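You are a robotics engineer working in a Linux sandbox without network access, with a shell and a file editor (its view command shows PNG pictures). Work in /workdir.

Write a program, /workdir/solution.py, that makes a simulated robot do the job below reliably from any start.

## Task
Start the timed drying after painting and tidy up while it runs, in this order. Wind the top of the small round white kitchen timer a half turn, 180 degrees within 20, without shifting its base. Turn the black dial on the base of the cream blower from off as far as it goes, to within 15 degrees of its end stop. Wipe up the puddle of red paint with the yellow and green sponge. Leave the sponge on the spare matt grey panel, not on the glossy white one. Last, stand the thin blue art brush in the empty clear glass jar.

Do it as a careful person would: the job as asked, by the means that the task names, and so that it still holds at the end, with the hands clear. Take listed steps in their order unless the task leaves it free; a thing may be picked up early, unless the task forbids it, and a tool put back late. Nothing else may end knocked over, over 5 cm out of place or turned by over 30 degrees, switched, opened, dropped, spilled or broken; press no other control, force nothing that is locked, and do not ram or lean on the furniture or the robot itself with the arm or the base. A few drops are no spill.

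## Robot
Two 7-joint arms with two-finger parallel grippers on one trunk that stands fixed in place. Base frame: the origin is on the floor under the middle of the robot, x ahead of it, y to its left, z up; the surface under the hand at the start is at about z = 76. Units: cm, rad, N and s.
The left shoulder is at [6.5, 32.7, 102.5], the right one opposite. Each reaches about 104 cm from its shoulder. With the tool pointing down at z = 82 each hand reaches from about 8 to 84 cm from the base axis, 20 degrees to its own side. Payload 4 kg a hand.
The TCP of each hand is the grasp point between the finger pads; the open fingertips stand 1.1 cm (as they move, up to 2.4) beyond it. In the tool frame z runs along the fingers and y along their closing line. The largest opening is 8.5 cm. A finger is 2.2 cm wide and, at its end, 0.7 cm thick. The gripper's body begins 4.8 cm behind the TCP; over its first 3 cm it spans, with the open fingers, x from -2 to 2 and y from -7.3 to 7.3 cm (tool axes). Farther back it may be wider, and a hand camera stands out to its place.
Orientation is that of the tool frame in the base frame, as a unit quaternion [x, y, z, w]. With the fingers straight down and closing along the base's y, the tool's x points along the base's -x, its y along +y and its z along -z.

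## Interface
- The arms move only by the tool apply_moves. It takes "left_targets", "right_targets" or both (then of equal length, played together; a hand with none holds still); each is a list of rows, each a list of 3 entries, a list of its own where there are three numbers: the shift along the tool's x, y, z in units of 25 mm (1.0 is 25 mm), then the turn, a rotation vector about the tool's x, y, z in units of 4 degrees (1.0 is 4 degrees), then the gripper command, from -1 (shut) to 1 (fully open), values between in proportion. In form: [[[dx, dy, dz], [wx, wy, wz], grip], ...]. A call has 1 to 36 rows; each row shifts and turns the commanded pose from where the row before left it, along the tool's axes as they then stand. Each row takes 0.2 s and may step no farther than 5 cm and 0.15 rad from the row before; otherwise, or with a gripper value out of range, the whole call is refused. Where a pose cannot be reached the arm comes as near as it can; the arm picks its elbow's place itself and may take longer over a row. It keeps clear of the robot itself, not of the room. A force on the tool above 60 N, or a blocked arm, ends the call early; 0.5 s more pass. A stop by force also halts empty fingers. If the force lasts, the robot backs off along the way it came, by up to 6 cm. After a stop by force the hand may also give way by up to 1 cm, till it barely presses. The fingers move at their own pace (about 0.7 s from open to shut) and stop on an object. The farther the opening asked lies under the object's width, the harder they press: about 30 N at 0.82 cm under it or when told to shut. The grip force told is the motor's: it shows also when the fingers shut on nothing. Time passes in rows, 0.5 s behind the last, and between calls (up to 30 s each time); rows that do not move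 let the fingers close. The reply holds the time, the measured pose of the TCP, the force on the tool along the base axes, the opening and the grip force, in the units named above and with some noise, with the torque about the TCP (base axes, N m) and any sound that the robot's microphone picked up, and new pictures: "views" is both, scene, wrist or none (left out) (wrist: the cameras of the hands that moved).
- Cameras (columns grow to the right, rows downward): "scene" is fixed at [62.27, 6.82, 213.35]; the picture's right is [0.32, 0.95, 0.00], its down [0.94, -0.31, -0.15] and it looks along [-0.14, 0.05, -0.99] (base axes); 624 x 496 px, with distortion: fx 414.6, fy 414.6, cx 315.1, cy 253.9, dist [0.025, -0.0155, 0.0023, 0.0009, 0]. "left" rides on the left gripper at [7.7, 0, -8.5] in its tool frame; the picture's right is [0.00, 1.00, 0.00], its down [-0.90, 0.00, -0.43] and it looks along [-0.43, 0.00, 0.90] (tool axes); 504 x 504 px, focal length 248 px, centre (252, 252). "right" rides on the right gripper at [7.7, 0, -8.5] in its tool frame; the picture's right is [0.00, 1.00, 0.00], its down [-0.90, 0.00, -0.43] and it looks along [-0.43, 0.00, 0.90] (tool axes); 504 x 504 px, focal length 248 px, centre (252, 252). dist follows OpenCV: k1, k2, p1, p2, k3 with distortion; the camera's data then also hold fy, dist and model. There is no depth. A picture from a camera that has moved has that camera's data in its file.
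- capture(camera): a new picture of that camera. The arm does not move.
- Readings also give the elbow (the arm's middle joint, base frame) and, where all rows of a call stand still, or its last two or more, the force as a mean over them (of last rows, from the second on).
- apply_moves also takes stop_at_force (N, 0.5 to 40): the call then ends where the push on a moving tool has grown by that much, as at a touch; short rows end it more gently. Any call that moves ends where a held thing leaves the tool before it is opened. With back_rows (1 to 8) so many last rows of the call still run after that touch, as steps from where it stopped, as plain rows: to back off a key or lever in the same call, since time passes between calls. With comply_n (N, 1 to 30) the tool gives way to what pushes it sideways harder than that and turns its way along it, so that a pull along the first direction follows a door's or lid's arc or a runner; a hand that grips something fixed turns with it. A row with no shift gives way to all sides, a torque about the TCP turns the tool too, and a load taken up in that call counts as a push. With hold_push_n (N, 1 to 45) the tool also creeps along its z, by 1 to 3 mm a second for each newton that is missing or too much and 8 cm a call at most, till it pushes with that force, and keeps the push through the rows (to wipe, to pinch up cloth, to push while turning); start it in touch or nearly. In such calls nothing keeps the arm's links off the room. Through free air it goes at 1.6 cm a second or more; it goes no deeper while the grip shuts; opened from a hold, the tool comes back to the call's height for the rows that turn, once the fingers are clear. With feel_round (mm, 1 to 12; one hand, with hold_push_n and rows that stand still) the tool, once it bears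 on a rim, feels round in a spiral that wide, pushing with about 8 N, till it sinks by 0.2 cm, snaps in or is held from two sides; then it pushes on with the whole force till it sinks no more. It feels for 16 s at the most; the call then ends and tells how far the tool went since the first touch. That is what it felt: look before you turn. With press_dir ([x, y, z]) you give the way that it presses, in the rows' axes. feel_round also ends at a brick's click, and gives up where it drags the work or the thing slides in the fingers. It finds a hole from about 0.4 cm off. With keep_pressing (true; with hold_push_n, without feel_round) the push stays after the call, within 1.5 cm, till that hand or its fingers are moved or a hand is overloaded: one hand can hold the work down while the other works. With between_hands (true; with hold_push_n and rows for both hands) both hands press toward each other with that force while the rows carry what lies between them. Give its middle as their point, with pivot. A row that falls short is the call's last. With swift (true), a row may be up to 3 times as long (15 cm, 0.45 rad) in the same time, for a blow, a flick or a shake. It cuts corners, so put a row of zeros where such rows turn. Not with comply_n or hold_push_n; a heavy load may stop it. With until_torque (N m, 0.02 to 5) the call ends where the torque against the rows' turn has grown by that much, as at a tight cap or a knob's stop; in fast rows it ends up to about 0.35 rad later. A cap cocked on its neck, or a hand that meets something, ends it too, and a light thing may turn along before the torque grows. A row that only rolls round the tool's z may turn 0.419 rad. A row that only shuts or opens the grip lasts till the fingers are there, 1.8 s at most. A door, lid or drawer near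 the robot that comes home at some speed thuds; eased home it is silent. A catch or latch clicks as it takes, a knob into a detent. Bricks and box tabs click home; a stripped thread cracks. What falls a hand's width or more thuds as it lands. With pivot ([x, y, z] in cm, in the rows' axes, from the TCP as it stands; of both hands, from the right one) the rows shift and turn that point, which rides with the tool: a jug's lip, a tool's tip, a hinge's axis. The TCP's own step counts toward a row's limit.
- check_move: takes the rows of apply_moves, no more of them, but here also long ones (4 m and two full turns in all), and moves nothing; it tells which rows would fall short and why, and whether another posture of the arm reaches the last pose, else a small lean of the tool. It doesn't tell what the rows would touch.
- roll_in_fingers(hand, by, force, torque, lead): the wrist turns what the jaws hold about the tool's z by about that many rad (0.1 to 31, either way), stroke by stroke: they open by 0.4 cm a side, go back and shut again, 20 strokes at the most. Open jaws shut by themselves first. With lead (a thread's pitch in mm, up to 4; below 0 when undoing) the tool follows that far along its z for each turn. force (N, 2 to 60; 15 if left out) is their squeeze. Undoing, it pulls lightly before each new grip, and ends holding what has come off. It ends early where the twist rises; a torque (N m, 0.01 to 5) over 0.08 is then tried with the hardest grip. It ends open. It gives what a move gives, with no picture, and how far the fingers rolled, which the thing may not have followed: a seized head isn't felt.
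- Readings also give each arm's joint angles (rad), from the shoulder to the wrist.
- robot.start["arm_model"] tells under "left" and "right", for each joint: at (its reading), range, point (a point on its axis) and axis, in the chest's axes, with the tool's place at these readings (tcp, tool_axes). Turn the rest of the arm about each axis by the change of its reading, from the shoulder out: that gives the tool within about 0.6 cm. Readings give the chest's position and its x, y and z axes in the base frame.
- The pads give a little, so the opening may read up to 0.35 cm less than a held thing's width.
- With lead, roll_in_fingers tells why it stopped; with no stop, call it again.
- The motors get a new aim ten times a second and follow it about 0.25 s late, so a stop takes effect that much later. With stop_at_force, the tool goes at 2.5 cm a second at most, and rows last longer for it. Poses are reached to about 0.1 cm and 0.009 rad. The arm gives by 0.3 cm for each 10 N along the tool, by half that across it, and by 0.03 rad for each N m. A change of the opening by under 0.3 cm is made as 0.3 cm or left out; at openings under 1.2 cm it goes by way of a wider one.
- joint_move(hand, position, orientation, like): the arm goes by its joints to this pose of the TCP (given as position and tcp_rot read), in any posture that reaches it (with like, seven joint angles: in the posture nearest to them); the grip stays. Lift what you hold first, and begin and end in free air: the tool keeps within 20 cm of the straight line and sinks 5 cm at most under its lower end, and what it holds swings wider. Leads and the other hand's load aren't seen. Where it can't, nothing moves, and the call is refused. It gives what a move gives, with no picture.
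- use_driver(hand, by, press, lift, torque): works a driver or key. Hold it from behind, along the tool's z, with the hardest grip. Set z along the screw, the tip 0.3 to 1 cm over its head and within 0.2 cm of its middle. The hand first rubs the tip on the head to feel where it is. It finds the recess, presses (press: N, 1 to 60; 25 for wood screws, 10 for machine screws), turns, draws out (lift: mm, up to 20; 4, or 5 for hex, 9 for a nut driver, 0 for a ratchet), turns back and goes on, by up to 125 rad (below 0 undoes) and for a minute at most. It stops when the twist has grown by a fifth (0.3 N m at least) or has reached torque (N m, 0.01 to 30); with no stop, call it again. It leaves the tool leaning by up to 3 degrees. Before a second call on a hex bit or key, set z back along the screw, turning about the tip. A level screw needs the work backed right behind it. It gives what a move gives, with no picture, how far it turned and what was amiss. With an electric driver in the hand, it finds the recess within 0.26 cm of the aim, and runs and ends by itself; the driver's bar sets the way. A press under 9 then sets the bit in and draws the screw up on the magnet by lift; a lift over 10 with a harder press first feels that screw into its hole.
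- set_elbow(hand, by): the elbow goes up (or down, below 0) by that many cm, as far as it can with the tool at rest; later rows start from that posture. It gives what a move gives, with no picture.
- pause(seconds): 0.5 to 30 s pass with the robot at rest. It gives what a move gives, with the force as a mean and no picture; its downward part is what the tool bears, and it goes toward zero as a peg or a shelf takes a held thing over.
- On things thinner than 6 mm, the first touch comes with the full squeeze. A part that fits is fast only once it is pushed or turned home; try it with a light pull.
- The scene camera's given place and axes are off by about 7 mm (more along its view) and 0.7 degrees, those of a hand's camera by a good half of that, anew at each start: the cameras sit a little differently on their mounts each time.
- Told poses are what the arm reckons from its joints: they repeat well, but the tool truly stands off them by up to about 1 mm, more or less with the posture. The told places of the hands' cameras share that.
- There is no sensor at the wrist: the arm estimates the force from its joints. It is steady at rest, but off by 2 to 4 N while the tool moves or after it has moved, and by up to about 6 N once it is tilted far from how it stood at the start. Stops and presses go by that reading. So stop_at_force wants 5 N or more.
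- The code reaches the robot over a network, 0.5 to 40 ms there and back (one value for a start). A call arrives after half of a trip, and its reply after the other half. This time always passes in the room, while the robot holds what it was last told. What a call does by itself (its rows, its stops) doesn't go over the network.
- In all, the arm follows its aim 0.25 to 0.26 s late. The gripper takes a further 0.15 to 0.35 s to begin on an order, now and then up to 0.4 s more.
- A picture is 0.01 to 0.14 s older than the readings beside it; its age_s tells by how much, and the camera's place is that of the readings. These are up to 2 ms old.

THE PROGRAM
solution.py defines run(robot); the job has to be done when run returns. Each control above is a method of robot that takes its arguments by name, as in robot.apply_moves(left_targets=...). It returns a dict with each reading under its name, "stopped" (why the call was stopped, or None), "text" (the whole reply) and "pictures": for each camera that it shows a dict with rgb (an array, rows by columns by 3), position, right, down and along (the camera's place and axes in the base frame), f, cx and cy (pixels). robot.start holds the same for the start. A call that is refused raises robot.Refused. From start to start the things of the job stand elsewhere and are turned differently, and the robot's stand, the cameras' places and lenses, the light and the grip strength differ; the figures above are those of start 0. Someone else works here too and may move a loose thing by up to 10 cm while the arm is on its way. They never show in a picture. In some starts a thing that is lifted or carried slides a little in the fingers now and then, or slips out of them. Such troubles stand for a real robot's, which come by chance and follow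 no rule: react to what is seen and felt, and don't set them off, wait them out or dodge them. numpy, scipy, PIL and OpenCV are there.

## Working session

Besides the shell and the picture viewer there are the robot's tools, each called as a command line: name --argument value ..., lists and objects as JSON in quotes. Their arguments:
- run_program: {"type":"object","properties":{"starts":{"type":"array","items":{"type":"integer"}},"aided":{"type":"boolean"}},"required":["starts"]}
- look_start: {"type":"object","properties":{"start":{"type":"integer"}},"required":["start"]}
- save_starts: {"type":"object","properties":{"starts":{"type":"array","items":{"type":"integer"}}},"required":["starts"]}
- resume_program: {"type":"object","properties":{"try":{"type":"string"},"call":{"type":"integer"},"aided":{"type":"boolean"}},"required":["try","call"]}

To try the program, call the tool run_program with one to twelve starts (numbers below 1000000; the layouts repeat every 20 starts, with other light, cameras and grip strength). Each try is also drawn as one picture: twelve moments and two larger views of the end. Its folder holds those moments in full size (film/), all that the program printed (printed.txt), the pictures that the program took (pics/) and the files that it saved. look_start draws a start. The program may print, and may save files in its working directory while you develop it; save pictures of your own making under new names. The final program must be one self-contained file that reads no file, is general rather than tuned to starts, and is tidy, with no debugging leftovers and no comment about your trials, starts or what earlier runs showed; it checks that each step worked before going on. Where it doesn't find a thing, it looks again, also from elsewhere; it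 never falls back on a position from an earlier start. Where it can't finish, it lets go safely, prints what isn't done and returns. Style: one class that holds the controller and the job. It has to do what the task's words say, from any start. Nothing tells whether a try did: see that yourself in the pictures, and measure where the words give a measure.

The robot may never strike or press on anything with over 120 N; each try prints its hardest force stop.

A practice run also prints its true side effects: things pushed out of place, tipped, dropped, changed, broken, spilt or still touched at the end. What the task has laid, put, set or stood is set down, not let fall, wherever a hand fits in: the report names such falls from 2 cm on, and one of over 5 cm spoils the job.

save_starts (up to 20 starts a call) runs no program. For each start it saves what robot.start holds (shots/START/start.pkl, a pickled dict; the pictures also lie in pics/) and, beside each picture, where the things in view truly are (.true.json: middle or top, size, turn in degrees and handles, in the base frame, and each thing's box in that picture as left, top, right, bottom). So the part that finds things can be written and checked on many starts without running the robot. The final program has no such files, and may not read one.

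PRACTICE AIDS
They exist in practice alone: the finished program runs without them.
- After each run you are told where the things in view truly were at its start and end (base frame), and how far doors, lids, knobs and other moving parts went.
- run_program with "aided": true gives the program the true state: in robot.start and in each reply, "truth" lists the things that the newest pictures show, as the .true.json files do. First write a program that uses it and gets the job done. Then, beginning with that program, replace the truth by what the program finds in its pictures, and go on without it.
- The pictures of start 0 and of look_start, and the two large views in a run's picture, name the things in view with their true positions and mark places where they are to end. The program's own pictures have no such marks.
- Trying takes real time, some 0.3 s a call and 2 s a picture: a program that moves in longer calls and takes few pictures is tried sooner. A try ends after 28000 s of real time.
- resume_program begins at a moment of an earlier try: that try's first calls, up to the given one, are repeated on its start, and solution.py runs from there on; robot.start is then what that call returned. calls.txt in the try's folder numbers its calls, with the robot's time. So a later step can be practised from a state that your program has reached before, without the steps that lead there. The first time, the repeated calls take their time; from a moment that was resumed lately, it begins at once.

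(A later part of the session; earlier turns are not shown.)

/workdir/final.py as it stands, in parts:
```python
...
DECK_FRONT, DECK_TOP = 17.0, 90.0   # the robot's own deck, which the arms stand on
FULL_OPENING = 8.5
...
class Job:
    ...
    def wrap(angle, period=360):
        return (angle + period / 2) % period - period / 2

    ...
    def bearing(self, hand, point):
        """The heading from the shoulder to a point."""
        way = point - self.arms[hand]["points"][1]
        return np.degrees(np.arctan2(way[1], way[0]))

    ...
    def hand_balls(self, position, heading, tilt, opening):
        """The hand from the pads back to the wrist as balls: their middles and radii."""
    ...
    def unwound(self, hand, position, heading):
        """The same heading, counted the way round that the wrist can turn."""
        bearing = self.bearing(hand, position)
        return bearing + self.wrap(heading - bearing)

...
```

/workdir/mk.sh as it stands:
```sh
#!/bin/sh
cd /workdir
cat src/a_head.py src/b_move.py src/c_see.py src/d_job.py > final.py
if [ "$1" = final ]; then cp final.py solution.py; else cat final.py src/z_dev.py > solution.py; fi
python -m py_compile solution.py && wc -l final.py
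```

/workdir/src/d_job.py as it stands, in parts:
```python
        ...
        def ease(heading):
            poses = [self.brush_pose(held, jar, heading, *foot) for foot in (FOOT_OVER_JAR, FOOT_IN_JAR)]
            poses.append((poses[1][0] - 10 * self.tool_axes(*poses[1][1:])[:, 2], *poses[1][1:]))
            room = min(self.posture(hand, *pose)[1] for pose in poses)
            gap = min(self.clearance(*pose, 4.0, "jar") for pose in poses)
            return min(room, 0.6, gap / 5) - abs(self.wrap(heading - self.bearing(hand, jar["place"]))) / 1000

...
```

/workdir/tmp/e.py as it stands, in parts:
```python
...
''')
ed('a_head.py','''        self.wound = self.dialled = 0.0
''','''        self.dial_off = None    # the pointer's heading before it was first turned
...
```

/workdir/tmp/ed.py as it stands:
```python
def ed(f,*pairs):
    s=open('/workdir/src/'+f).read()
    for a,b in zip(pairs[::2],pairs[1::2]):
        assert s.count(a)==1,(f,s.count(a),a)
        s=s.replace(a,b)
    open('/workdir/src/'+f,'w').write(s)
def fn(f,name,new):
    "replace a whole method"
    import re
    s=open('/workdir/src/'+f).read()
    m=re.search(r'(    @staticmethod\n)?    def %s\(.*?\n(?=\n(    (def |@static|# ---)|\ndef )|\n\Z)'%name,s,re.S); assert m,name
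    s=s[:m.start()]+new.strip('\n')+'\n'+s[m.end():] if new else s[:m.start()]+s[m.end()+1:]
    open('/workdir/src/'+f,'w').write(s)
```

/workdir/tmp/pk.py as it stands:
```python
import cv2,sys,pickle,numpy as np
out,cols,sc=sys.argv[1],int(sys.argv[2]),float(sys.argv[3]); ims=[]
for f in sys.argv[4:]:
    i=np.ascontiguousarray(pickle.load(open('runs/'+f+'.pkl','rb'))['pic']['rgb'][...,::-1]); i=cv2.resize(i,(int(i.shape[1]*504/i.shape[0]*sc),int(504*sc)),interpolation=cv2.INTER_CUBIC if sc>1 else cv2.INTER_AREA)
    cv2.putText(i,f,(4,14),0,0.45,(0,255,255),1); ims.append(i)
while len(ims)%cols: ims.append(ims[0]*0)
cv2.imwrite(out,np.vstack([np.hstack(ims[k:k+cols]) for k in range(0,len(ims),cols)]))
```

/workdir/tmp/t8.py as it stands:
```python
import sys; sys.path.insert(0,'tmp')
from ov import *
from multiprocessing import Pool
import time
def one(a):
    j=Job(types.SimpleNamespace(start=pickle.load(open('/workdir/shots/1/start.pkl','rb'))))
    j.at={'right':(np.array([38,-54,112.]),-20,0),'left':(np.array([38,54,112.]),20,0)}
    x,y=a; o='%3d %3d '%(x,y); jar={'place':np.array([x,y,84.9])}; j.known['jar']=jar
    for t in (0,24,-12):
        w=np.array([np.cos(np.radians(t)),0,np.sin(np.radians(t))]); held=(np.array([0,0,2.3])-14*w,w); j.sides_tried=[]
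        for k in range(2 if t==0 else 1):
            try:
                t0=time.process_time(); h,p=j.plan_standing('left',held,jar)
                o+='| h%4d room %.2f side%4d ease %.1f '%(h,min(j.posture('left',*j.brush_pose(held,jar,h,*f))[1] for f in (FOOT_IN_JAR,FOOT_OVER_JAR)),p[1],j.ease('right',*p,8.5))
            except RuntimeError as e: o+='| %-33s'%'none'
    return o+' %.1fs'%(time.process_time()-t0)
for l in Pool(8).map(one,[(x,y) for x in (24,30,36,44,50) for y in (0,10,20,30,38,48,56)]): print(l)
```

```bash
cd /workdir; sed -i "s/^ed('a_head.py','''        self.wound/ed('b_move.py','''        self.wound/" tmp/e.py; (cd tmp; python e.py) && ./mk.sh && python tmp/t8.py; tmp/L 013_start17 'STEP wipe' 'STEP stand' | grep -v LOOK | cut -c1-110 | grep -E 'SPOT|PAINT|PRINT|STEP|SWING|STOP'
```

```text
1116 final.py
 24   0 | h-135 room 0.51 side -60 ease 1.0 | h-150 room 0.50 side -75 ease 1.0 | h-150 room 0.48 side -75 ease 1.0 | h-150 room 0.55 side -75 ease 1.0  1.0s
 24  10 | h-150 room 0.40 side -75 ease 1.0 | h-135 room 0.38 side -60 ease 1.0 | h-150 room 0.38 side -75 ease 1.0 | h-150 room 0.42 side -75 ease 1.0  1.1s
 24  20 | h-150 room 0.30 side -75 ease 1.0 | h-135 room 0.30 side -60 ease 1.0 | h-135 room 0.28 side -60 ease 1.0 | h-135 room 0.30 side -60 ease 1.0  1.2s
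 24  30 | h-120 room 0.26 side -45 ease 1.0 | h-135 room 0.25 side -60 ease 1.0 | h-120 room 0.25 side -45 ease 1.0 | h-120 room 0.24 side -45 ease 1.0  1.0s
 24  38 | h-105 room 0.26 side -45 ease 1.0 | h-120 room 0.22 side -60 ease 1.0 | h-105 room 0.27 side -45 ease 1.0 | h-105 room 0.24 side -45 ease 1.0  1.2s
 24  48 | h-105 room 0.12 side -60 ease 1.0 | h-105 room 0.12 side -60 ease 1.0 | none                             | h-105 room 0.20 side -60 ease 1.0  1.0s
 24  56 | none                             | none                             | none                             | h -14 room 0.20 side -75 ease 1.0  1.0s
 30   0 | h-135 room 0.57 side -60 ease 1.0 | h-120 room 0.49 side -45 ease 1.0 | h-135 room 0.52 side -60 ease 1.0 | h  15 room 0.48 side -75 ease 1.0  1.0s
 30  10 | h-135 room 0.46 side -60 ease 1.0 | h-120 room 0.43 side -45 ease 1.0 | h-135 room 0.43 side -60 ease 1.0 | h-135 room 0.50 side -60 ease 1.0  1.2s
 30  20 | h-120 room 0.36 side -45 ease 1.0 | h-135 room 0.33 side -60 ease 1.0 | h-120 room 0.33 side -45 ease 1.0 | h-135 room 0.38 side -60 ease 1.0  1.1s
 30  30 | h-105 room 0.33 side -45 ease 1.0 | h-120 room 0.30 side -60 ease 1.0 | h-105 room 0.30 side -45 ease 1.0 | h-120 room 0.33 side -45 ease 1.0  1.0s
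 30  38 | h -75 room 0.32 side-120 ease 1.0 | h-105 room 0.27 side -60 ease 1.0 | h-105 room 0.24 side -60 ease 1.0 | h-105 room 0.32 side -60 ease 1.0  1.0s
 30  48 | h -45 room 0.34 side -90 ease 1.0 | h -60 room 0.38 side-105 ease 0.1 | none                             | h -45 room 0.30 side -90 ease 1.0  1.0s
 30  56 | h -30 room 0.41 side -90 ease 1.0 | h -15 room 0.21 side -75 ease 1.0 | none                             | h -45 room 0.49 side -90 ease 1.0  1.2s
 36   0 | h-120 room 0.64 side -45 ease 1.0 | h  30 room 0.60 side -60 ease 1.0 | h-120 room 0.54 side -45 ease 1.0 | h  15 room 0.50 side -75 ease 1.0  1.1s
 36  10 | h-120 room 0.52 side -45 ease 1.0 | h  45 room 0.49 side -60 ease 1.0 | h-120 room 0.47 side -45 ease 1.0 | h  45 room 0.56 side -45 ease 1.0  1.0s
 36  20 | h-105 room 0.43 side -45 ease 1.0 | h-120 room 0.41 side -60 ease 1.0 | h-105 room 0.37 side-165 ease 1.0 | h-120 room 0.47 side -45 ease 1.0  1.0s
 36  30 | h -90 room 0.39 side-135 ease 1.0 | h-105 room 0.39 side -60 ease 1.0 | h -90 room 0.34 side-135 ease 1.0 | h-105 room 0.44 side -60 ease 1.0  1.0s
 36  38 | h -75 room 0.40 side-120 ease 0.8 | h -60 room 0.29 side-105 ease 0.9 | h -75 room 0.34 side-120 ease 0.8 | h -75 room 0.43 side-120 ease 0.8  1.1s
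 36  48 | h -60 room 0.45 side-120 ease 0.9 | h -45 room 0.39 side -90 ease 1.0 | h -75 room 0.32 side-120 ease 0.9 | h -60 room 0.50 side-105 ease 0.5  1.1s
 36  56 | h -45 room 0.52 side -90 ease 1.0 | h -30 room 0.43 side-120 ease 0.9 | h -75 room 0.14 side-120 ease 0.9 | h -45 room 0.58 side -90 ease 1.0  1.0s
 44   0 | h  15 room 0.54 side -75 ease 1.0 | h  30 room 0.70 side -60 ease 1.0 | h-105 room 0.66 side-180 ease 1.0 | h -90 room 0.51 side-180 ease 1.0  1.1s
 44  10 | h-105 room 0.63 side-180 ease 1.0 | h -90 room 0.47 side-165 ease 1.0 | h-105 room 0.54 side-180 ease 1.0 | h-105 room 0.68 side-180 ease 1.0  1.0s
 44  20 | h -90 room 0.54 side-165 ease 1.0 | h-105 room 0.53 side-150 ease 1.0 | h -90 room 0.43 side-165 ease 1.0 | h -90 room 0.52 side-165 ease 1.0  1.0s
 44  30 | h -75 room 0.48 side-150 ease 1.0 | h -90 room 0.53 side-135 ease 1.0 | h -90 room 0.49 side-150 ease 1.0 | h -90 room 0.59 side-150 ease 1.0  1.0s
 44  38 | h -75 room 0.53 side-135 ease 1.0 | h -60 room 0.45 side-105 ease 1.0 | h -75 room 0.48 side-135 ease 1.0 | h -75 room 0.59 side-135 ease 1.0  1.0s
 44  48 | h -45 room 0.50 side-135 ease 1.0 | h -60 room 0.57 side-105 ease 0.9 | h -60 room 0.52 side-135 ease 1.0 | h -45 room 0.48 side-135 ease 1.0  1.1s
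 44  56 | h -30 room 0.51 side-105 ease 0.5 | h -45 room 0.63 side-120 ease 0.4 | h -60 room 0.42 side-105 ease 0.5 | h -30 room 0.51 side-105 ease 0.5  1.1s
 50   0 | h  15 room 0.61 side -75 ease 1.0 | h -90 room 0.68 side-180 ease 1.0 | h-105 room 0.71 side-180 ease 1.0 | h  15 room 0.65 side -75 ease 1.0  1.1s
 50  10 | h -90 room 0.67 side-180 ease 1.0 | h  30 room 0.55 side -60 ease 0.9 | h -90 room 0.62 side-180 ease 1.0 | h -90 room 0.67 side-180 ease 1.0  1.0s
 50  20 | h -75 room 0.51 side-165 ease 1.0 | h -90 room 0.66 side-180 ease 1.0 | h -75 room 0.51 side-165 ease 1.0 | h -75 room 0.51 side-165 ease 1.0  1.0s
 50  30 | h -75 room 0.63 side-165 ease 1.0 | h -90 room 0.54 side-150 ease 1.0 | h -75 room 0.52 side-165 ease 1.0 | h -75 room 0.63 side-165 ease 1.0  1.0s
 50  38 | h -60 room 0.59 side-150 ease 1.0 | h -75 room 0.60 side-135 ease 1.0 | h -60 room 0.51 side-150 ease 1.0 | h -60 room 0.57 side-150 ease 1.0  0.9s
 50  48 | h -45 room 0.60 side-135 ease 1.0 | h -60 room 0.65 side-150 ease 0.8 | h -60 room 0.59 side-135 ease 1.0 | h -45 room 0.60 side-135 ease 1.0  0.9s
 50  56 | h -30 room 0.60 side-120 ease 0.0 | h -45 room 0.72 side-120 ease 0.0 | h -60 room 0.47 side-120 ease 0.0 | h -30 room 0.61 side-120 ease 0.0  1.2s
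STEP wipe_puddle 181.3
 SPOT puddle v29 [38.78 9.86] s=56.42 h=0 
 SPOT jar v29 None 
 SPOT sponge v30 [27.44 -4.72] s=0.90 h=26 err [-0.16 -0.22]
 SPOT sponge v31 [27.39 -4.72] s=0.88 h=26 err [-0.21 -0.22]
 SPOT sponge v32 [27.5 -4.7] s=0.86 h=26 err [-0.1 -0.2]
 PAINT 0
STEP put_sponge_away 216.6
 SPOT panel v36 [ 35.49 -35.37] s=0.44 h=62 err [0.19 0.63]
 t=225.1 r n=7 p=[ 35.47 -35.36 80.56] h=-69.9 t=0.1 F=[-0.2, -1.5, 2.4] w=3.9 g=7.8 {'stop_at_force': 6} STOP
 SPOT panel v38 [ 35.18 -35.92] s=0.49 h=66 err [-0.12 0.08]
 SPOT sponge v38 [ 35.32 -35.18] s=0.86 h=110 err [-0.18 0.32]
STEP stand_brush 231.3
```

```bash
cd /workdir; grep -E '^(STEP|PRINT)' runs/013_start17/log.txt | head -8; tmp/L 013_start17 'STEP surv' 'STEP turn' | grep -E 'SPOT|CAL|SWING|STOP'; for r in runs/01[23]*; do echo $r $(grep 'SPOT panel' $r/log.txt | sed 's/.*\(v[0-9][0-9]\).*s=\([0-9.]*\).*/\1:\2/; s/.*\(v[0-9][0-9]\) None.*/\1:None/'); done; python tmp/pk.py tmp/m.png 3 1 013_start17/v01 013_start17/v05 013_start17/v36
```

```text
STEP survey 0.0
STEP wind_timer 90.8
STEP turn_dial 132.5
STEP wipe_puddle 181.3
STEP put_sponge_away 216.6
STEP stand_brush 231.3
PRINT stand_brush: there is no place to watch the jar from
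PRINT stand_brush: there is no place to watch the jar from
 SWING left (array([ 42., 36., 112.]), 0, 0)
 SWING right (array([ 42., -36., 112.]), 0, 0)
 CAL right [0.16 0.17 0.84] 0.3384458
 CAL left [-0.26 0.28 0.64] 0.24963486
 SPOT timer v03 [62.73 18.83] s=0.76 h=0 err [-0.37 -0.67]
 SPOT timer v08 [63.37 19.4 ] s=0.91 h=0 err [ 0.27 -0.1 ]
 SPOT timer v09 [63.32 19.45] s=0.92 h=0 err [ 0.22 -0.05]
 SPOT dial v03 [91.53 10.79] s=0.82 h=10 err [-0.27 -0.11]
 SPOT dial v04 [91.57 10.59] s=0.76 h=8 err [-0.23 -0.31]
 SPOT dial v08 [92.23 10.78] s=0.77 h=16 err [ 0.43 -0.12]
 SPOT dial v09 [92.07 10.77] s=0.79 h=8 err [ 0.27 -0.13]
 SPOT puddle v02 [38.81 9.94] s=56.20 h=0 
 SPOT puddle v06 [38.89 9.66] s=56.34 h=0 
 SPOT puddle v07 [39.35 9.97] s=54.62 h=0 
 SPOT puddle v08 [39.5 10.09] s=54.24 h=0 
 SPOT sponge v01 [27.7 -4.86] s=0.79 h=24 err [ 0.1 -0.36]
 SPOT sponge v02 [27.37 -4.63] s=0.91 h=26 err [-0.23 -0.13]
 SPOT sponge v05 [27.37 -4.71] s=0.90 h=27 err [-0.23 -0.21]
 SPOT sponge v07 [27.96 -4.38] s=0.93 h=26 err [0.36 0.12]
 SPOT sponge v10 [27.91 -4.18] s=0.93 h=26 err [0.31 0.32]
 SPOT panel v01 [ 35.26 -35.94] s=0.78 h=63 err [-0.04 0.06]
 SPOT panel v02 [ 35.16 -35.91] s=0.83 h=64 err [-0.14 0.09]
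 SPOT panel v05 [ 35.11 -36.11] s=0.85 h=64 err [-0.19 -0.11]
 SPOT jar v06 [33.4 38.1] s=1.13 h=0 err [-0.1 -0.4]
 SPOT jar v07 [33.7 38.55] s=1.10 h=0 err [0.2 0.05]
 SPOT jar v10 [33.7 38.4] s=1.42 h=0 err [ 0.2 -0.1]
 SPOT brush v17 [25.87 56.66] s=0.86 h=-102 err [-0.13 -0.44]
 SPOT timer v18 [63.36 19.51] s=0.93 h=0 err [0.26 0.01]
 SPOT timer v19 [63.36 19.53] s=0.92 h=0 err [0.26 0.03]
 SPOT timer v20 [63.33 19.52] s=0.80 h=0 err [0.23 0.02]
 SPOT timer v21 [63.45 19.15] s=0.94 h=0 err [ 0.15 -0.25]
runs/012_start10 v01:0.85 v05:0.85 v29:0.51 v31:0.50
runs/012_start11 v01:0.82 v02:0.85 v05:0.84 v29:0.47 v31:0.49
runs/012_start4 v01:0.87 v02:0.83 v05:0.87 v29:0.49 v31:0.53
runs/012_start7 v01:0.83 v02:0.86 v05:0.84 v29:0.51 v31:0.53
runs/012_start8 v01:0.85 v02:0.80 v05:0.86 v29:0.47 v31:0.53
runs/012_start9 v01:0.83 v02:0.85 v05:0.83 v29:0.47 v31:0.50
runs/013_start12 v01:0.87 v02:0.86 v05:0.86 v29:0.55 v31:0.54
runs/013_start13 v01:0.86 v02:0.88 v05:0.86
runs/013_start14 v01:0.79 v02:0.80 v05:0.84 v29:0.54 v31:0.50
runs/013_start15 v01:0.86 v02:0.85 v05:0.86 v29:0.55 v31:0.52
runs/013_start16 v01:0.85 v02:0.87 v05:0.86 v29:0.44 v31:0.52
runs/013_start17 v01:0.78 v02:0.83 v05:0.85 v36:0.44 v38:0.49
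runs/013_start18 v01:0.84 v02:0.86 v05:0.86 v29:0.57 v31:0.52
runs/013_start19 v01:0.89 v02:0.87 v05:0.86 v29:0.48 v31:0.52
```

View /workdir/tmp/m.png

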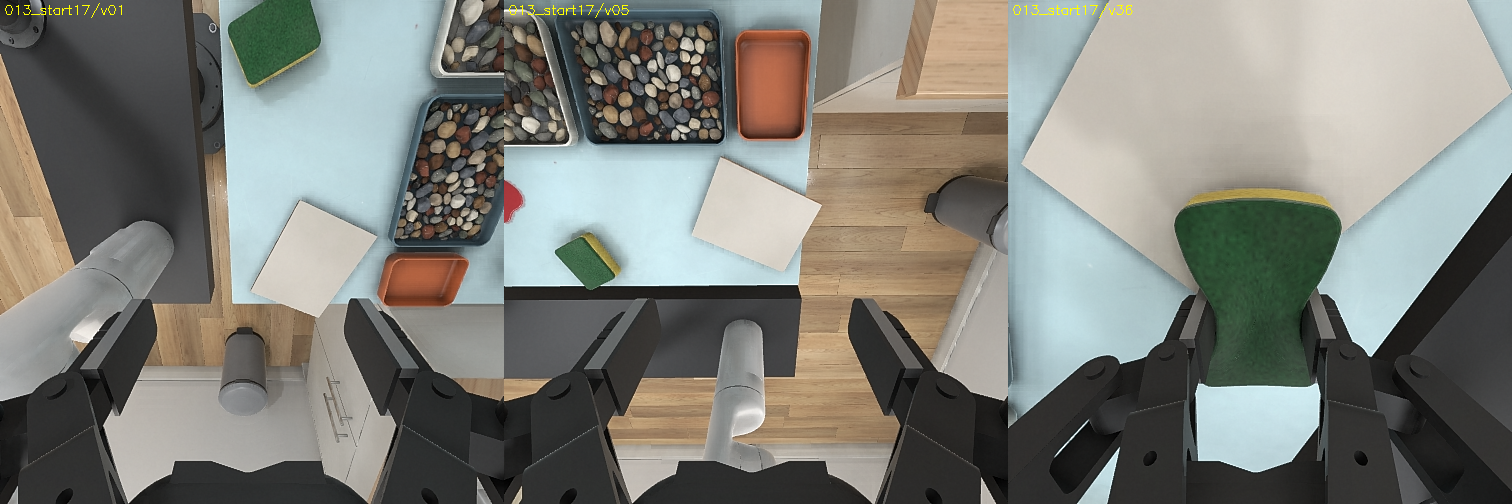

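```bash
cd /workdir; cat > tmp/e.py <<'E'
from ed import *
ed('d_job.py',
'''        posts = [(self.ease(watcher, *post, FULL_OPENING), post) for post in posts]
''','''        wrists = [self.hand_balls(*post, FULL_OPENING)[0][:, 0].min() for post in posts]
        posts = [(min(self.ease(watcher, *post, FULL_OPENING), (wrist - DECK_FRONT + 4) / 10), post)
                 for post, wrist in zip(posts, wrists)]
''',
'''            room -= abs(self.wrap(heading - self.bearing(hand, jar["place"]))) / 1500
''','''            room -= abs(self.unwound(hand, jar["place"], heading) - self.at[hand][1]) / 2000
''')
E
(cd tmp; python e.py) && ./mk.sh && python tmp/t8.py | cut -c1-150 | awk 'NR%2==1'
```

```text
1118 final.py
 24   0 | h-135 room 0.51 side -60 ease 1.0 | h-150 room 0.50 side -75 ease 1.0 | h-150 room 0.48 side -75 ease 1.0 | h-150 room 0.55 side -75 ease 1.
 24  20 | h-150 room 0.30 side -75 ease 1.0 | h-135 room 0.30 side -60 ease 1.0 | h-135 room 0.28 side -60 ease 1.0 | h  60 room 0.29 side -30 ease 1.
 24  38 | h-105 room 0.26 side -45 ease 1.0 | h-120 room 0.22 side -60 ease 1.0 | h-105 room 0.27 side -45 ease 1.0 | h-105 room 0.24 side -45 ease 1.
 24  56 | none                             | none                             | none                             | h -14 room 0.20 side -75 ease 1.0  
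 30  10 | h-135 room 0.46 side -60 ease 1.0 | h-120 room 0.43 side -45 ease 1.0 | h-135 room 0.43 side -60 ease 1.0 | h  44 room 0.48 side -45 ease 1.
 30  30 | h-105 room 0.33 side -45 ease 1.0 | h-120 room 0.30 side -60 ease 1.0 | h-105 room 0.30 side -45 ease 1.0 | h-120 room 0.33 side -45 ease 1.
 30  48 | h -45 room 0.34 side -90 ease 1.0 | h -60 room 0.38 side-105 ease 0.1 | none                             | h -45 room 0.30 side -90 ease 1.0
 36   0 | h  30 room 0.60 side -60 ease 1.0 | h-120 room 0.64 side -45 ease 1.0 | h-120 room 0.54 side -45 ease 1.0 | h  15 room 0.50 side -75 ease 1.
 36  20 | h-105 room 0.43 side -45 ease 1.0 | h-120 room 0.41 side -60 ease 1.0 | h-105 room 0.37 side -45 ease 1.0 | h  60 room 0.46 side -45 ease 1.
 36  38 | h -75 room 0.40 side-120 ease 0.8 | h -60 room 0.29 side-105 ease 0.9 | h -75 room 0.34 side-120 ease 0.8 | h -75 room 0.43 side-120 ease 0.
 36  56 | h -45 room 0.52 side -90 ease 1.0 | h -30 room 0.43 side-120 ease 0.9 | h -75 room 0.14 side-120 ease 0.9 | h -45 room 0.58 side -90 ease 1.
 44  10 | h  29 room 0.46 side -60 ease 1.0 | h  45 room 0.60 side -45 ease 0.3 | h-105 room 0.54 side -60 ease 1.0 | h  45 room 0.69 side -60 ease 1.
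 44  30 | h -90 room 0.53 side-135 ease 1.0 | h -75 room 0.48 side-150 ease 1.0 | h -90 room 0.49 side-135 ease 1.0 | h -90 room 0.59 side-135 ease 1.
 44  48 | h -45 room 0.50 side-105 ease 0.9 | h -60 room 0.57 side-135 ease 1.0 | h -60 room 0.52 side-135 ease 1.0 | h -45 room 0.48 side-105 ease 0.
 50   0 | h  15 room 0.61 side -75 ease 1.0 | h  30 room 0.79 side -60 ease 0.8 | h-105 room 0.71 side-150 ease 1.0 | h  15 room 0.65 side -75 ease 1.
 50  20 | h  45 room 0.51 side -60 ease 0.7 | h -75 room 0.51 side-150 ease 1.0 | h -75 room 0.51 side-150 ease 1.0 | h  45 room 0.52 side -60 ease 0.
 50  38 | h -60 room 0.59 side-135 ease 1.0 | h -75 room 0.60 side-150 ease 1.0 | h -60 room 0.51 side-135 ease 1.0 | h -60 room 0.57 side-135 ease 1.
 50  56 | h -30 room 0.60 side-120 ease 0.0 | h -45 room 0.72 side-120 ease 0.0 | h -60 room 0.47 side-120 ease 0.0 | h -30 room 0.61 side-120 ease 0.
```

run_program --starts '[13,14,17,4,7,20,21,22]' --aided true

```text
start 13: the program ran to its end; ended at 234 s after 144 calls; force stops 0; side effects: none; picture: runs/014_start13/film.png
truly, at the start (base frame, cm): dial middle [79.5, 5.4, 80.8], turned to 0.0 degrees (shut 0.0, open 355.0); blower dial middle [91.8, 5.9, 81.3], turned to -0.0 degrees (shut 0.0, open 100.0); sponge middle [31.3, -11.6, 77.6]; bare panel top [35.6, -31.8, 76.8], turned -161.0 degrees; art brush middle [45.8, 64.7, 76.5], turned 67.0 degrees; rinsing jar middle [34.9, 17.3, 80.7], turned -174.0 degrees; large long pebble middle [49.5, -10.8, 76.8], turned -49.0 degrees; large long pebble middle [49.2, -8.1, 76.8], turned 97.0 degrees; round pebble middle [50.6, -9.9, 76.7], turned -37.0 degrees; large angular pebble middle [50.8, -6.7, 77.0], turned 99.0 degrees; speckled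 round pebble middle [49.7, -4.6, 76.8], turned -159.0 degrees; large speckled angular pebble middle [50.0, -18.4, 77.0], turned 53.0 degrees; round pebble middle [49.5, -2.4, 77.0], turned 125.0 degrees; large veined round pebble middle [52.3, -8.6, 76.9], turned 54.0 degrees; angular pebble middle [52.3, -10.7, 76.8], turned 97.0 degrees; chipped pebble middle [50.1, -20.3, 76.8], turned -110.0 degrees
truly, at the end (base frame, cm): dial middle [79.6, 5.3, 80.8], turned to 177.1 degrees (shut 0.0, open 355.0); blower dial middle [91.7, 5.9, 81.3], turned to 100.0 degrees (shut 0.0, open 100.0); sponge middle [35.3, -31.1, 78.4]; bare panel top [35.6, -31.8, 76.8], turned -161.0 degrees; art brush middle [36.5, 19.8, 85.9], turned 59.0 degrees; rinsing jar middle [34.9, 17.3, 80.7], turned -174.0 degrees; veined round pebble middle [49.1, 6.0, 76.7], turned 66.0 degrees; small long pebble middle [50.0, 7.2, 76.6], turned -166.0 degrees; small veined round pebble middle [49.0, 3.6, 76.6], turned -67.0 degrees; round pebble middle [50.0, 4.4, 76.9], turned -29.0 degrees; chipped pebble middle [50.6, 6.0, 76.8], turned 111.0 degrees; speckled round pebble middle [50.0, 2.7, 76.7], turned -142.0 degrees; small veined angular pebble middle [51.5, 7.0, 76.7], turned 22.0 degrees; small chipped pebble middle [49.0, 0.5, 76.6], turned -116.0 degrees; small veined round pebble middle [49.9, 1.3, 76.7], turned -80.0 degrees; veined angular pebble middle [51.9, 3.6, 76.7], turned 40.0 degrees
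truly, parts that move: dial turns from 0 (shut) to 355 (open) degrees: 0 at the start, 0 to 190.6 on the way, 177.1 at the end; blower dial turns from 0 (shut) to 100 (open) degrees: -0 at the start, -0 to 100 on the way, 100 at the end; blower fan turns from 0 (shut) to 360 (open) degrees: -0 at the start, -0 to 193385 on the way, 193385 at the end
All done.

start 14: the program ran to its end; ended at 245 s after 146 calls; force stops 0; side effects: none; picture: runs/014_start14/film.png
truly, at the start (base frame, cm): dial middle [75.0, -1.2, 80.8], turned to 0.0 degrees (shut 0.0, open 355.0); blower dial middle [91.8, 5.9, 81.3], turned to -0.0 degrees (shut 0.0, open 100.0); sponge middle [39.6, -13.1, 77.6]; bare panel top [33.9, -40.0, 76.8], turned 54.0 degrees; art brush middle [28.3, 51.8, 76.5], turned -84.0 degrees; rinsing jar middle [44.3, 20.2, 80.7], turned -164.0 degrees; veined round pebble middle [49.1, 6.0, 76.7], turned 66.0 degrees; chipped pebble middle [50.6, 6.0, 76.8], turned 111.0 degrees; large long pebble middle [49.2, -8.1, 76.8], turned 97.0 degrees; large long pebble middle [49.5, -10.8, 76.8], turned -49.0 degrees; round pebble middle [50.0, 4.4, 76.9], turned -29.0 degrees; large angular pebble middle [52.9, 5.9, 77.1], turned -136.0 degrees; speckled round pebble middle [49.7, -4.6, 76.8], turned -159.0 degrees; round pebble middle [50.6, -9.9, 76.7], turned -37.0 degrees; large angular pebble middle [50.8, -6.7, 77.0], turned 99.0 degrees; round pebble middle [49.5, -2.4, 77.0], turned 125.0 degrees
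truly, at the end (base frame, cm): dial middle [75.2, -1.2, 80.8], turned to 175.7 degrees (shut 0.0, open 355.0); blower dial middle [91.8, 5.8, 81.3], turned to 100.0 degrees (shut 0.0, open 100.0); sponge middle [33.4, -39.6, 78.4]; bare panel top [33.9, -40.0, 76.8], turned 54.0 degrees; art brush middle [44.5, 17.3, 85.9], turned -89.0 degrees; rinsing jar middle [44.3, 20.2, 80.7], turned -164.0 degrees; paper sheet middle [65.0, 35.0, 76.0], its own corners [[50.2, 45.5, 76.0], [50.2, 24.5, 76.1], [79.9, 24.5, 76.1], [79.9, 45.5, 76.0]], 100% lying open; glued panel middle [65.7, 35.7, 76.4], turned -88.0 degrees; veined round pebble middle [49.1, 6.0, 76.7], turned 66.0 degrees; chipped pebble middle [50.6, 6.0, 76.8], turned 111.0 degrees; large angular pebble middle [52.9, 5.9, 77.1], turned -136.0 degrees; long pebble middle [55.2, 7.0, 76.7], turned 14.0 degrees; round pebble middle [50.0, 4.4, 76.9], turned -29.0 degrees; angular pebble middle [54.7, 5.0, 76.8], turned 112.0 degrees; speckled chipped pebble middle [56.3, 5.7, 76.8], turned 171.0 degrees; veined angular pebble middle [51.9, 3.6, 76.7], turned 40.0 degrees
truly, parts that move: dial turns from 0 (shut) to 355 (open) degrees: 0 at the start, 0 to 189.9 on the way, 175.7 at the end; blower dial turns from 0 (shut) to 100 (open) degrees: -0 at the start, -0 to 100 on the way, 100 at the end; blower fan turns from 0 (shut) to 360 (open) degrees: -0 at the start, -0 to 189017 on the way, 189017 at the end
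All done.

start 17: the program ran to its end; ended at 270 s after 162 calls; force stops 0; side effects: none; picture: runs/014_start17/film.png
truly, at the start (base frame, cm): dial middle [63.1, 19.5, 80.8], turned to 0.0 degrees (shut 0.0, open 355.0); blower dial middle [91.8, 10.9, 81.3], turned to -0.0 degrees (shut 0.0, open 100.0); sponge middle [27.6, -4.5, 77.6]; bare panel top [35.3, -36.0, 76.8], turned 153.0 degrees; art brush middle [26.0, 57.1, 76.5], turned -102.0 degrees; rinsing jar middle [33.5, 38.5, 80.7], turned -17.0 degrees; paper sheet middle [65.0, 40.0, 76.0], its own corners [[50.2, 50.5, 76.0], [50.2, 29.5, 76.1], [79.8, 29.5, 76.1], [79.9, 50.5, 76.0]], 100% lying open; glued panel middle [65.7, 40.7, 76.4], turned -88.0 degrees; kitchen timer middle [63.1, 19.5, 77.7], turned -144.0 degrees; large long pebble middle [49.2, -3.1, 76.8], turned 97.0 degrees; veined round pebble middle [49.1, 11.0, 76.7], turned 66.0 degrees; small veined angular pebble middle [48.9, -1.1, 76.7], turned 70.0 degrees; chipped pebble middle [50.6, 11.0, 76.8], turned 111.0 degrees; large angular pebble middle [52.9, 10.9, 77.1], turned -136.0 degrees; speckled round pebble middle [49.7, 0.4, 76.8], turned -159.0 degrees; large long pebble middle [49.5, -5.8, 76.8], turned -49.0 degrees
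truly, at the end (base frame, cm): dial middle [63.4, 19.5, 80.8], turned to 178.6 degrees (shut 0.0, open 355.0); blower dial middle [91.5, 10.8, 81.3], turned to 100.0 degrees (shut 0.0, open 100.0); sponge middle [35.5, -35.5, 78.4]; bare panel top [35.3, -36.0, 76.8], turned 153.0 degrees; art brush middle [34.5, 35.7, 85.9], turned -76.0 degrees; rinsing jar middle [33.5, 38.5, 80.7], turned -17.0 degrees; paper sheet middle [65.0, 40.0, 76.0], its own corners [[50.2, 50.5, 76.0], [50.2, 29.5, 76.1], [79.8, 29.5, 76.1], [79.9, 50.5, 76.0]], 100% lying open; glued panel middle [65.7, 40.7, 76.4], turned -88.0 degrees; red-tipped slat middle [67.7, 51.8, 77.2], turned -92.0 degrees; painted board middle [65.5, 58.6, 76.4], turned -91.0 degrees; blue-dabbed slat middle [68.1, 54.5, 77.2], turned -91.0 degrees; glue brush middle [35.0, 85.1, 76.4], turned -90.0 degrees; round pebble middle [50.0, 9.4, 76.9], turned -29.0 degrees; chipped pebble middle [50.6, 11.0, 76.8], turned 111.0 degrees; red-streaked slat middle [68.2, 57.8, 77.2], turned -92.0 degrees; small veined angular pebble middle [51.5, 12.0, 76.7], turned 22.0 degrees
truly, parts that move: dial turns from 0 (shut) to 355 (open) degrees: 0 at the start, 0 to 193.3 on the way, 178.6 at the end; blower dial turns from 0 (shut) to 100 (open) degrees: -0 at the start, -0 to 100 on the way, 100 at the end; blower fan turns from 0 (shut) to 360 (open) degrees: -0 at the start, -0 to 205865 on the way, 205865 at the end
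All done.

start 4: the program ran to its end; ended at 256 s after 148 calls; force stops 0; side effects: none; picture: runs/014_start4/film.png
truly, at the start (base frame, cm): dial middle [69.1, -12.0, 80.8], turned to 0.0 degrees (shut 0.0, open 355.0); blower dial middle [91.8, 0.9, 81.3], turned to -0.0 degrees (shut 0.0, open 100.0); sponge middle [36.5, -15.5, 77.6]; bare panel top [36.2, -37.8, 76.8], turned 169.0 degrees; art brush middle [29.1, 43.1, 76.5], turned 165.0 degrees; rinsing jar middle [38.1, 13.7, 80.7], turned 90.0 degrees; large long pebble middle [49.5, -15.8, 76.8], turned -49.0 degrees; large long pebble middle [49.2, -13.1, 76.8], turned 97.0 degrees; round pebble middle [50.6, -14.9, 76.7], turned -37.0 degrees; small veined angular pebble middle [49.8, -21.4, 76.8], turned 37.0 degrees; large angular pebble middle [50.7, -11.7, 77.0], turned 99.0 degrees; large speckled angular pebble middle [50.0, -23.4, 77.0], turned 53.0 degrees; angular pebble middle [52.3, -15.7, 76.8], turned 97.0 degrees; large veined round pebble middle [52.3, -13.6, 76.9], turned 54.0 degrees; speckled round pebble middle [49.7, -9.6, 76.8], turned -159.0 degrees; small angular pebble middle [51.2, -21.5, 76.7], turned -151.0 degrees
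truly, at the end (base frame, cm): dial middle [69.0, -12.0, 80.8], turned to 177.7 degrees (shut 0.0, open 355.0); blower dial middle [91.5, 1.1, 81.3], turned to 100.0 degrees (shut 0.0, open 100.0); sponge middle [36.3, -37.3, 78.4]; art brush middle [36.6, 11.2, 85.9], turned -118.0 degrees; rinsing jar middle [38.1, 13.7, 80.7], turned 90.0 degrees; small long pebble middle [50.0, 2.2, 76.6], turned -166.0 degrees; veined round pebble middle [49.1, 1.0, 76.7], turned 66.0 degrees; small veined angular pebble middle [51.5, 2.0, 76.7], turned 22.0 degrees; chipped pebble middle [50.6, 1.0, 76.8], turned 111.0 degrees; large angular pebble middle [52.9, 0.9, 77.1], turned -136.0 degrees; round pebble middle [50.0, -0.6, 76.9], turned -29.0 degrees; long pebble middle [55.2, 2.0, 76.7], turned 14.0 degrees; small veined round pebble middle [49.0, -1.4, 76.6], turned -67.0 degrees; long pebble middle [56.8, 2.1, 76.6], turned -156.0 degrees; veined angular pebble middle [51.9, -1.4, 76.7], turned 40.0 degrees; angular pebble middle [54.7, 0.0, 76.8], turned 112.0 degrees
truly, parts that move: dial turns from 0 (shut) to 355 (open) degrees: 0 at the start, 0 to 193.1 on the way, 177.7 at the end; blower dial turns from 0 (shut) to 100 (open) degrees: -0 at the start, -0 to 100 on the way, 100 at the end; blower fan turns from 0 (shut) to 360 (open) degrees: -0 at the start, -0 to 220607 on the way, 220607 at the end
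All done.

start 7: the program ran to its end; ended at 255 s after 148 calls; force stops 0; side effects: none; picture: runs/014_start7/film.png
truly, at the start (base frame, cm): dial middle [68.7, 21.9, 80.8], turned to 0.0 degrees (shut 0.0, open 355.0); blower dial middle [91.8, 10.9, 81.3], turned to -0.0 degrees (shut 0.0, open 100.0); sponge middle [38.6, -2.5, 77.6]; bare panel top [30.6, -27.5, 76.8], turned -134.0 degrees; art brush middle [40.2, 57.0, 76.5], turned 133.0 degrees; rinsing jar middle [25.5, 8.7, 80.7], turned 67.0 degrees; large long pebble middle [49.2, -3.1, 76.8], turned 97.0 degrees; large long pebble middle [49.5, -5.8, 76.8], turned -49.0 degrees; speckled round pebble middle [49.7, 0.4, 76.8], turned -159.0 degrees; large angular pebble middle [50.8, -1.7, 77.0], turned 99.0 degrees; round pebble middle [50.6, -4.9, 76.7], turned -37.0 degrees; round pebble middle [49.5, 2.6, 77.0], turned 125.0 degrees; large veined round pebble middle [52.3, -3.6, 76.9], turned 54.0 degrees; angular pebble middle [52.3, -5.7, 76.8], turned 97.0 degrees; large speckled angular pebble middle [50.0, -13.4, 77.0], turned 53.0 degrees; round pebble middle [51.8, 0.3, 76.8], turned -108.0 degrees
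truly, at the end (base frame, cm): dial middle [68.8, 21.8, 80.8], turned to 175.8 degrees (shut 0.0, open 355.0); blower dial middle [91.6, 10.9, 81.3], turned to 100.0 degrees (shut 0.0, open 100.0); sponge middle [30.9, -26.8, 78.4]; bare panel top [30.6, -27.5, 76.8], turned -134.0 degrees; art brush middle [23.0, 7.2, 85.9], turned -151.0 degrees; rinsing jar middle [25.5, 8.7, 80.7], turned 67.0 degrees; veined round pebble middle [49.1, 11.0, 76.7], turned 66.0 degrees; round pebble middle [50.0, 9.4, 76.9], turned -29.0 degrees; speckled round pebble middle [50.0, 7.7, 76.7], turned -142.0 degrees; chipped pebble middle [50.6, 11.0, 76.8], turned 111.0 degrees; small veined round pebble middle [49.9, 6.3, 76.7], turned -80.0 degrees; speckled round pebble middle [50.0, 4.5, 76.7], turned 147.0 degrees; round pebble middle [49.5, 2.6, 77.0], turned 125.0 degrees; speckled long pebble middle [51.2, 7.1, 76.6], turned 34.0 degrees; veined angular pebble middle [51.9, 8.6, 76.7], turned 40.0 degrees; speckled round pebble middle [51.5, 5.6, 77.0], turned -163.0 degrees
truly, parts that move: dial turns from 0 (shut) to 355 (open) degrees: 0 at the start, 0 to 191.2 on the way, 175.8 at the end; blower dial turns from 0 (shut) to 100 (open) degrees: -0 at the start, -0 to 100 on the way, 100 at the end; blower fan turns from 0 (shut) to 360 (open) degrees: -0 at the start, -0 to 249701 on the way, 249701 at the end
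All done.

start 20: the program ran to its end; ended at 261 s after 156 calls; force stops 0; side effects: none; picture: runs/014_start20/film.png
truly, at the start (base frame, cm): dial middle [76.6, 6.3, 80.8], turned to 0.0 degrees (shut 0.0, open 355.0); blower dial middle [91.8, 5.9, 81.3], turned to -0.0 degrees (shut 0.0, open 100.0); sponge middle [39.1, -13.5, 77.6]; bare panel top [28.1, -42.6, 76.8], turned -88.0 degrees; art brush middle [45.0, 61.0, 76.5], turned 112.0 degrees; rinsing jar middle [36.9, 40.2, 80.7], turned -108.0 degrees; large long pebble middle [49.2, -8.1, 76.8], turned 97.0 degrees; large long pebble middle [49.5, -10.8, 76.8], turned -49.0 degrees; speckled round pebble middle [49.7, -4.6, 76.8], turned -159.0 degrees; round pebble middle [49.5, -2.4, 77.0], turned 125.0 degrees; large angular pebble middle [50.8, -6.7, 77.0], turned 99.0 degrees; round pebble middle [50.6, -9.9, 76.7], turned -37.0 degrees; veined round pebble middle [49.1, 6.0, 76.7], turned 66.0 degrees; speckled round pebble middle [50.0, -0.5, 76.7], turned 147.0 degrees; round pebble middle [51.8, -4.7, 76.8], turned -108.0 degrees; chipped pebble middle [50.6, 6.0, 76.8], turned 111.0 degrees
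truly, at the end (base frame, cm): dial middle [76.7, 6.2, 80.8], turned to 174.1 degrees (shut 0.0, open 355.0); blower dial middle [91.6, 5.6, 81.3], turned to 100.0 degrees (shut 0.0, open 100.0); sponge middle [30.3, -43.7, 78.4]; bare panel top [28.1, -42.6, 76.8], turned -88.0 degrees; art brush middle [37.4, 37.3, 85.9], turned -76.0 degrees; rinsing jar middle [36.9, 40.2, 80.7], turned -108.0 degrees; glue brush middle [35.0, 80.0, 76.4], turned -90.0 degrees; painted board middle [65.5, 53.6, 76.4], turned -91.0 degrees; red-tipped slat middle [67.7, 46.8, 77.2], turned -92.0 degrees; paper sheet middle [65.0, 35.0, 76.0], its own corners [[50.2, 45.5, 76.0], [50.2, 24.5, 76.1], [79.9, 24.5, 76.1], [79.9, 45.5, 76.0]], 100% lying open; blue-dabbed slat middle [68.1, 49.5, 77.2], turned -91.0 degrees; glued panel middle [65.7, 35.7, 76.4], turned -88.0 degrees; red-streaked slat middle [68.2, 52.8, 77.2], turned -92.0 degrees; pink-and-green slat middle [68.2, 56.1, 77.2], turned -90.0 degrees; red-blotched slat middle [68.3, 59.1, 77.2], turned -88.0 degrees; chipped pebble middle [50.6, 6.0, 76.8], turned 111.0 degrees
truly, parts that move: dial turns from 0 (shut) to 355 (open) degrees: 0 at the start, 0 to 189.8 on the way, 174.1 at the end; blower dial turns from 0 (shut) to 100 (open) degrees: -0 at the start, -0 to 100 on the way, 100 at the end; blower fan turns from 0 (shut) to 360 (open) degrees: -0 at the start, -0 to 212885 on the way, 212885 at the end
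All done.

start 21: the program ran to its end; ended at 246 s after 145 calls; force stops 0; side effects: none; picture: runs/014_start21/film.png
truly, at the start (base frame, cm): dial middle [72.1, 17.5, 80.8], turned to 0.0 degrees (shut 0.0, open 355.0); blower dial middle [91.8, 10.9, 81.3], turned to -0.0 degrees (shut 0.0, open 100.0); sponge middle [36.5, -5.8, 77.6]; bare panel top [32.2, -34.1, 76.8], turned -138.0 degrees; art brush middle [30.8, 50.6, 76.5], turned -91.0 degrees; rinsing jar middle [40.5, 36.3, 80.7], turned 165.0 degrees; large speckled angular pebble middle [50.0, -13.4, 77.0], turned 53.0 degrees; small veined angular pebble middle [49.8, -11.4, 76.8], turned 37.0 degrees; large long pebble middle [49.5, -5.8, 76.8], turned -49.0 degrees; small angular pebble middle [51.2, -11.5, 76.7], turned -151.0 degrees; chipped pebble middle [50.1, -15.3, 76.8], turned -110.0 degrees; round pebble middle [52.2, -14.4, 77.0], turned -165.0 degrees; round pebble middle [49.6, -17.0, 76.8], turned 138.0 degrees; round pebble middle [50.6, -4.9, 76.7], turned -37.0 degrees; large long pebble middle [49.2, -3.1, 76.8], turned 97.0 degrees; angular pebble middle [52.3, -5.7, 76.8], turned 97.0 degrees
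truly, at the end (base frame, cm): dial middle [71.9, 17.5, 80.8], turned to 176.7 degrees (shut 0.0, open 355.0); blower dial middle [91.7, 10.9, 81.3], turned to 100.0 degrees (shut 0.0, open 100.0); sponge middle [31.7, -33.5, 78.4]; bare panel top [32.2, -34.1, 76.8], turned -138.0 degrees; art brush middle [41.6, 33.6, 85.9], turned -73.0 degrees; rinsing jar middle [40.5, 36.3, 80.7], turned 165.0 degrees; paper sheet middle [65.0, 40.0, 76.0], its own corners [[50.2, 50.5, 76.0], [50.2, 29.5, 76.1], [79.9, 29.5, 76.1], [79.9, 50.5, 76.0]], 100% lying open; glued panel middle [65.7, 40.7, 76.4], turned -88.0 degrees; red-tipped slat middle [67.7, 51.8, 77.2], turned -92.0 degrees; blue-dabbed slat middle [68.1, 54.5, 77.2], turned -91.0 degrees; painted board middle [65.5, 58.6, 76.4], turned -91.0 degrees; red-streaked slat middle [68.2, 57.8, 77.2], turned -92.0 degrees; pink-and-green slat middle [68.2, 61.1, 77.2], turned -90.0 degrees; small veined angular pebble middle [51.5, 12.0, 76.7], turned 22.0 degrees; veined round pebble middle [49.1, 11.0, 76.7], turned 66.0 degrees; chipped pebble middle [50.6, 11.0, 76.8], turned 111.0 degrees
truly, parts that move: dial turns from 0 (shut) to 355 (open) degrees: 0 at the start, 0 to 191.1 on the way, 176.7 at the end; blower dial turns from 0 (shut) to 100 (open) degrees: -0 at the start, -0 to 100 on the way, 100 at the end; blower fan turns from 0 (shut) to 360 (open) degrees: -0 at the start, -0 to 239093 on the way, 239093 at the end
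All done.

start 22: the program ran to its end; ended at 255 s after 148 calls; force stops 0; side effects: none; picture: runs/014_start22/film.png
truly, at the start (base frame, cm): dial middle [70.5, -8.1, 80.8], turned to 0.0 degrees (shut 0.0, open 355.0); blower dial middle [91.8, 5.9, 81.3], turned to -0.0 degrees (shut 0.0, open 100.0); sponge middle [33.1, -8.4, 77.6]; bare panel top [30.2, -33.2, 76.8], turned -160.0 degrees; art brush middle [40.6, 63.9, 76.5], turned -33.0 degrees; rinsing jar middle [44.6, 18.2, 80.7], turned 107.0 degrees; measuring jug middle [73.0, -68.0, 98.2], turned -30.0 degrees; sorting dish middle [55.0, -43.5, 77.4], turned -90.0 degrees; veined round pebble middle [49.1, 6.0, 76.7], turned 66.0 degrees; chipped pebble middle [50.6, 6.0, 76.8], turned 111.0 degrees; round pebble middle [50.0, 4.4, 76.9], turned -29.0 degrees; large angular pebble middle [52.9, 5.9, 77.1], turned -136.0 degrees; long pebble middle [55.2, 7.0, 76.7], turned 14.0 degrees; veined angular pebble middle [51.9, 3.6, 76.7], turned 40.0 degrees; speckled round pebble middle [50.0, 2.7, 76.7], turned -142.0 degrees; angular pebble middle [54.7, 5.0, 76.8], turned 112.0 degrees
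truly, at the end (base frame, cm): dial middle [70.5, -8.2, 80.8], turned to 175.7 degrees (shut 0.0, open 355.0); blower dial middle [91.6, 5.9, 81.3], turned to 100.0 degrees (shut 0.0, open 100.0); sponge middle [31.9, -33.1, 78.4]; bare panel top [30.2, -33.2, 76.8], turned -160.0 degrees; art brush middle [44.4, 15.3, 85.9], turned -93.0 degrees; rinsing jar middle [44.6, 18.2, 80.7], turned 107.0 degrees; veined round pebble middle [49.1, 6.0, 76.7], turned 66.0 degrees; chipped pebble middle [50.6, 6.0, 76.8], turned 111.0 degrees; large angular pebble middle [52.9, 5.9, 77.1], turned -136.0 degrees; long pebble middle [55.2, 7.0, 76.7], turned 14.0 degrees; round pebble middle [50.0, 4.4, 76.9], turned -29.0 degrees; long pebble middle [56.8, 7.1, 76.6], turned -156.0 degrees; paper sheet middle [65.0, 35.0, 76.0], its own corners [[50.2, 45.5, 76.0], [50.2, 24.5, 76.1], [79.9, 24.5, 76.1], [79.9, 45.5, 76.0]], 100% lying open; angular pebble middle [54.7, 5.0, 76.8], turned 112.0 degrees; speckled chipped pebble middle [56.3, 5.7, 76.8], turned 171.0 degrees; veined angular pebble middle [51.9, 3.6, 76.7], turned 40.0 degrees
truly, parts that move: dial turns from 0 (shut) to 355 (open) degrees: 0 at the start, 0 to 191.3 on the way, 175.7 at the end; blower dial turns from 0 (shut) to 100 (open) degrees: -0 at the start, -0 to 100 on the way, 100 at the end; blower fan turns from 0 (shut) to 360 (open) degrees: -0 at the start, -0 to 202199 on the way, 202199 at the end
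All done.
```

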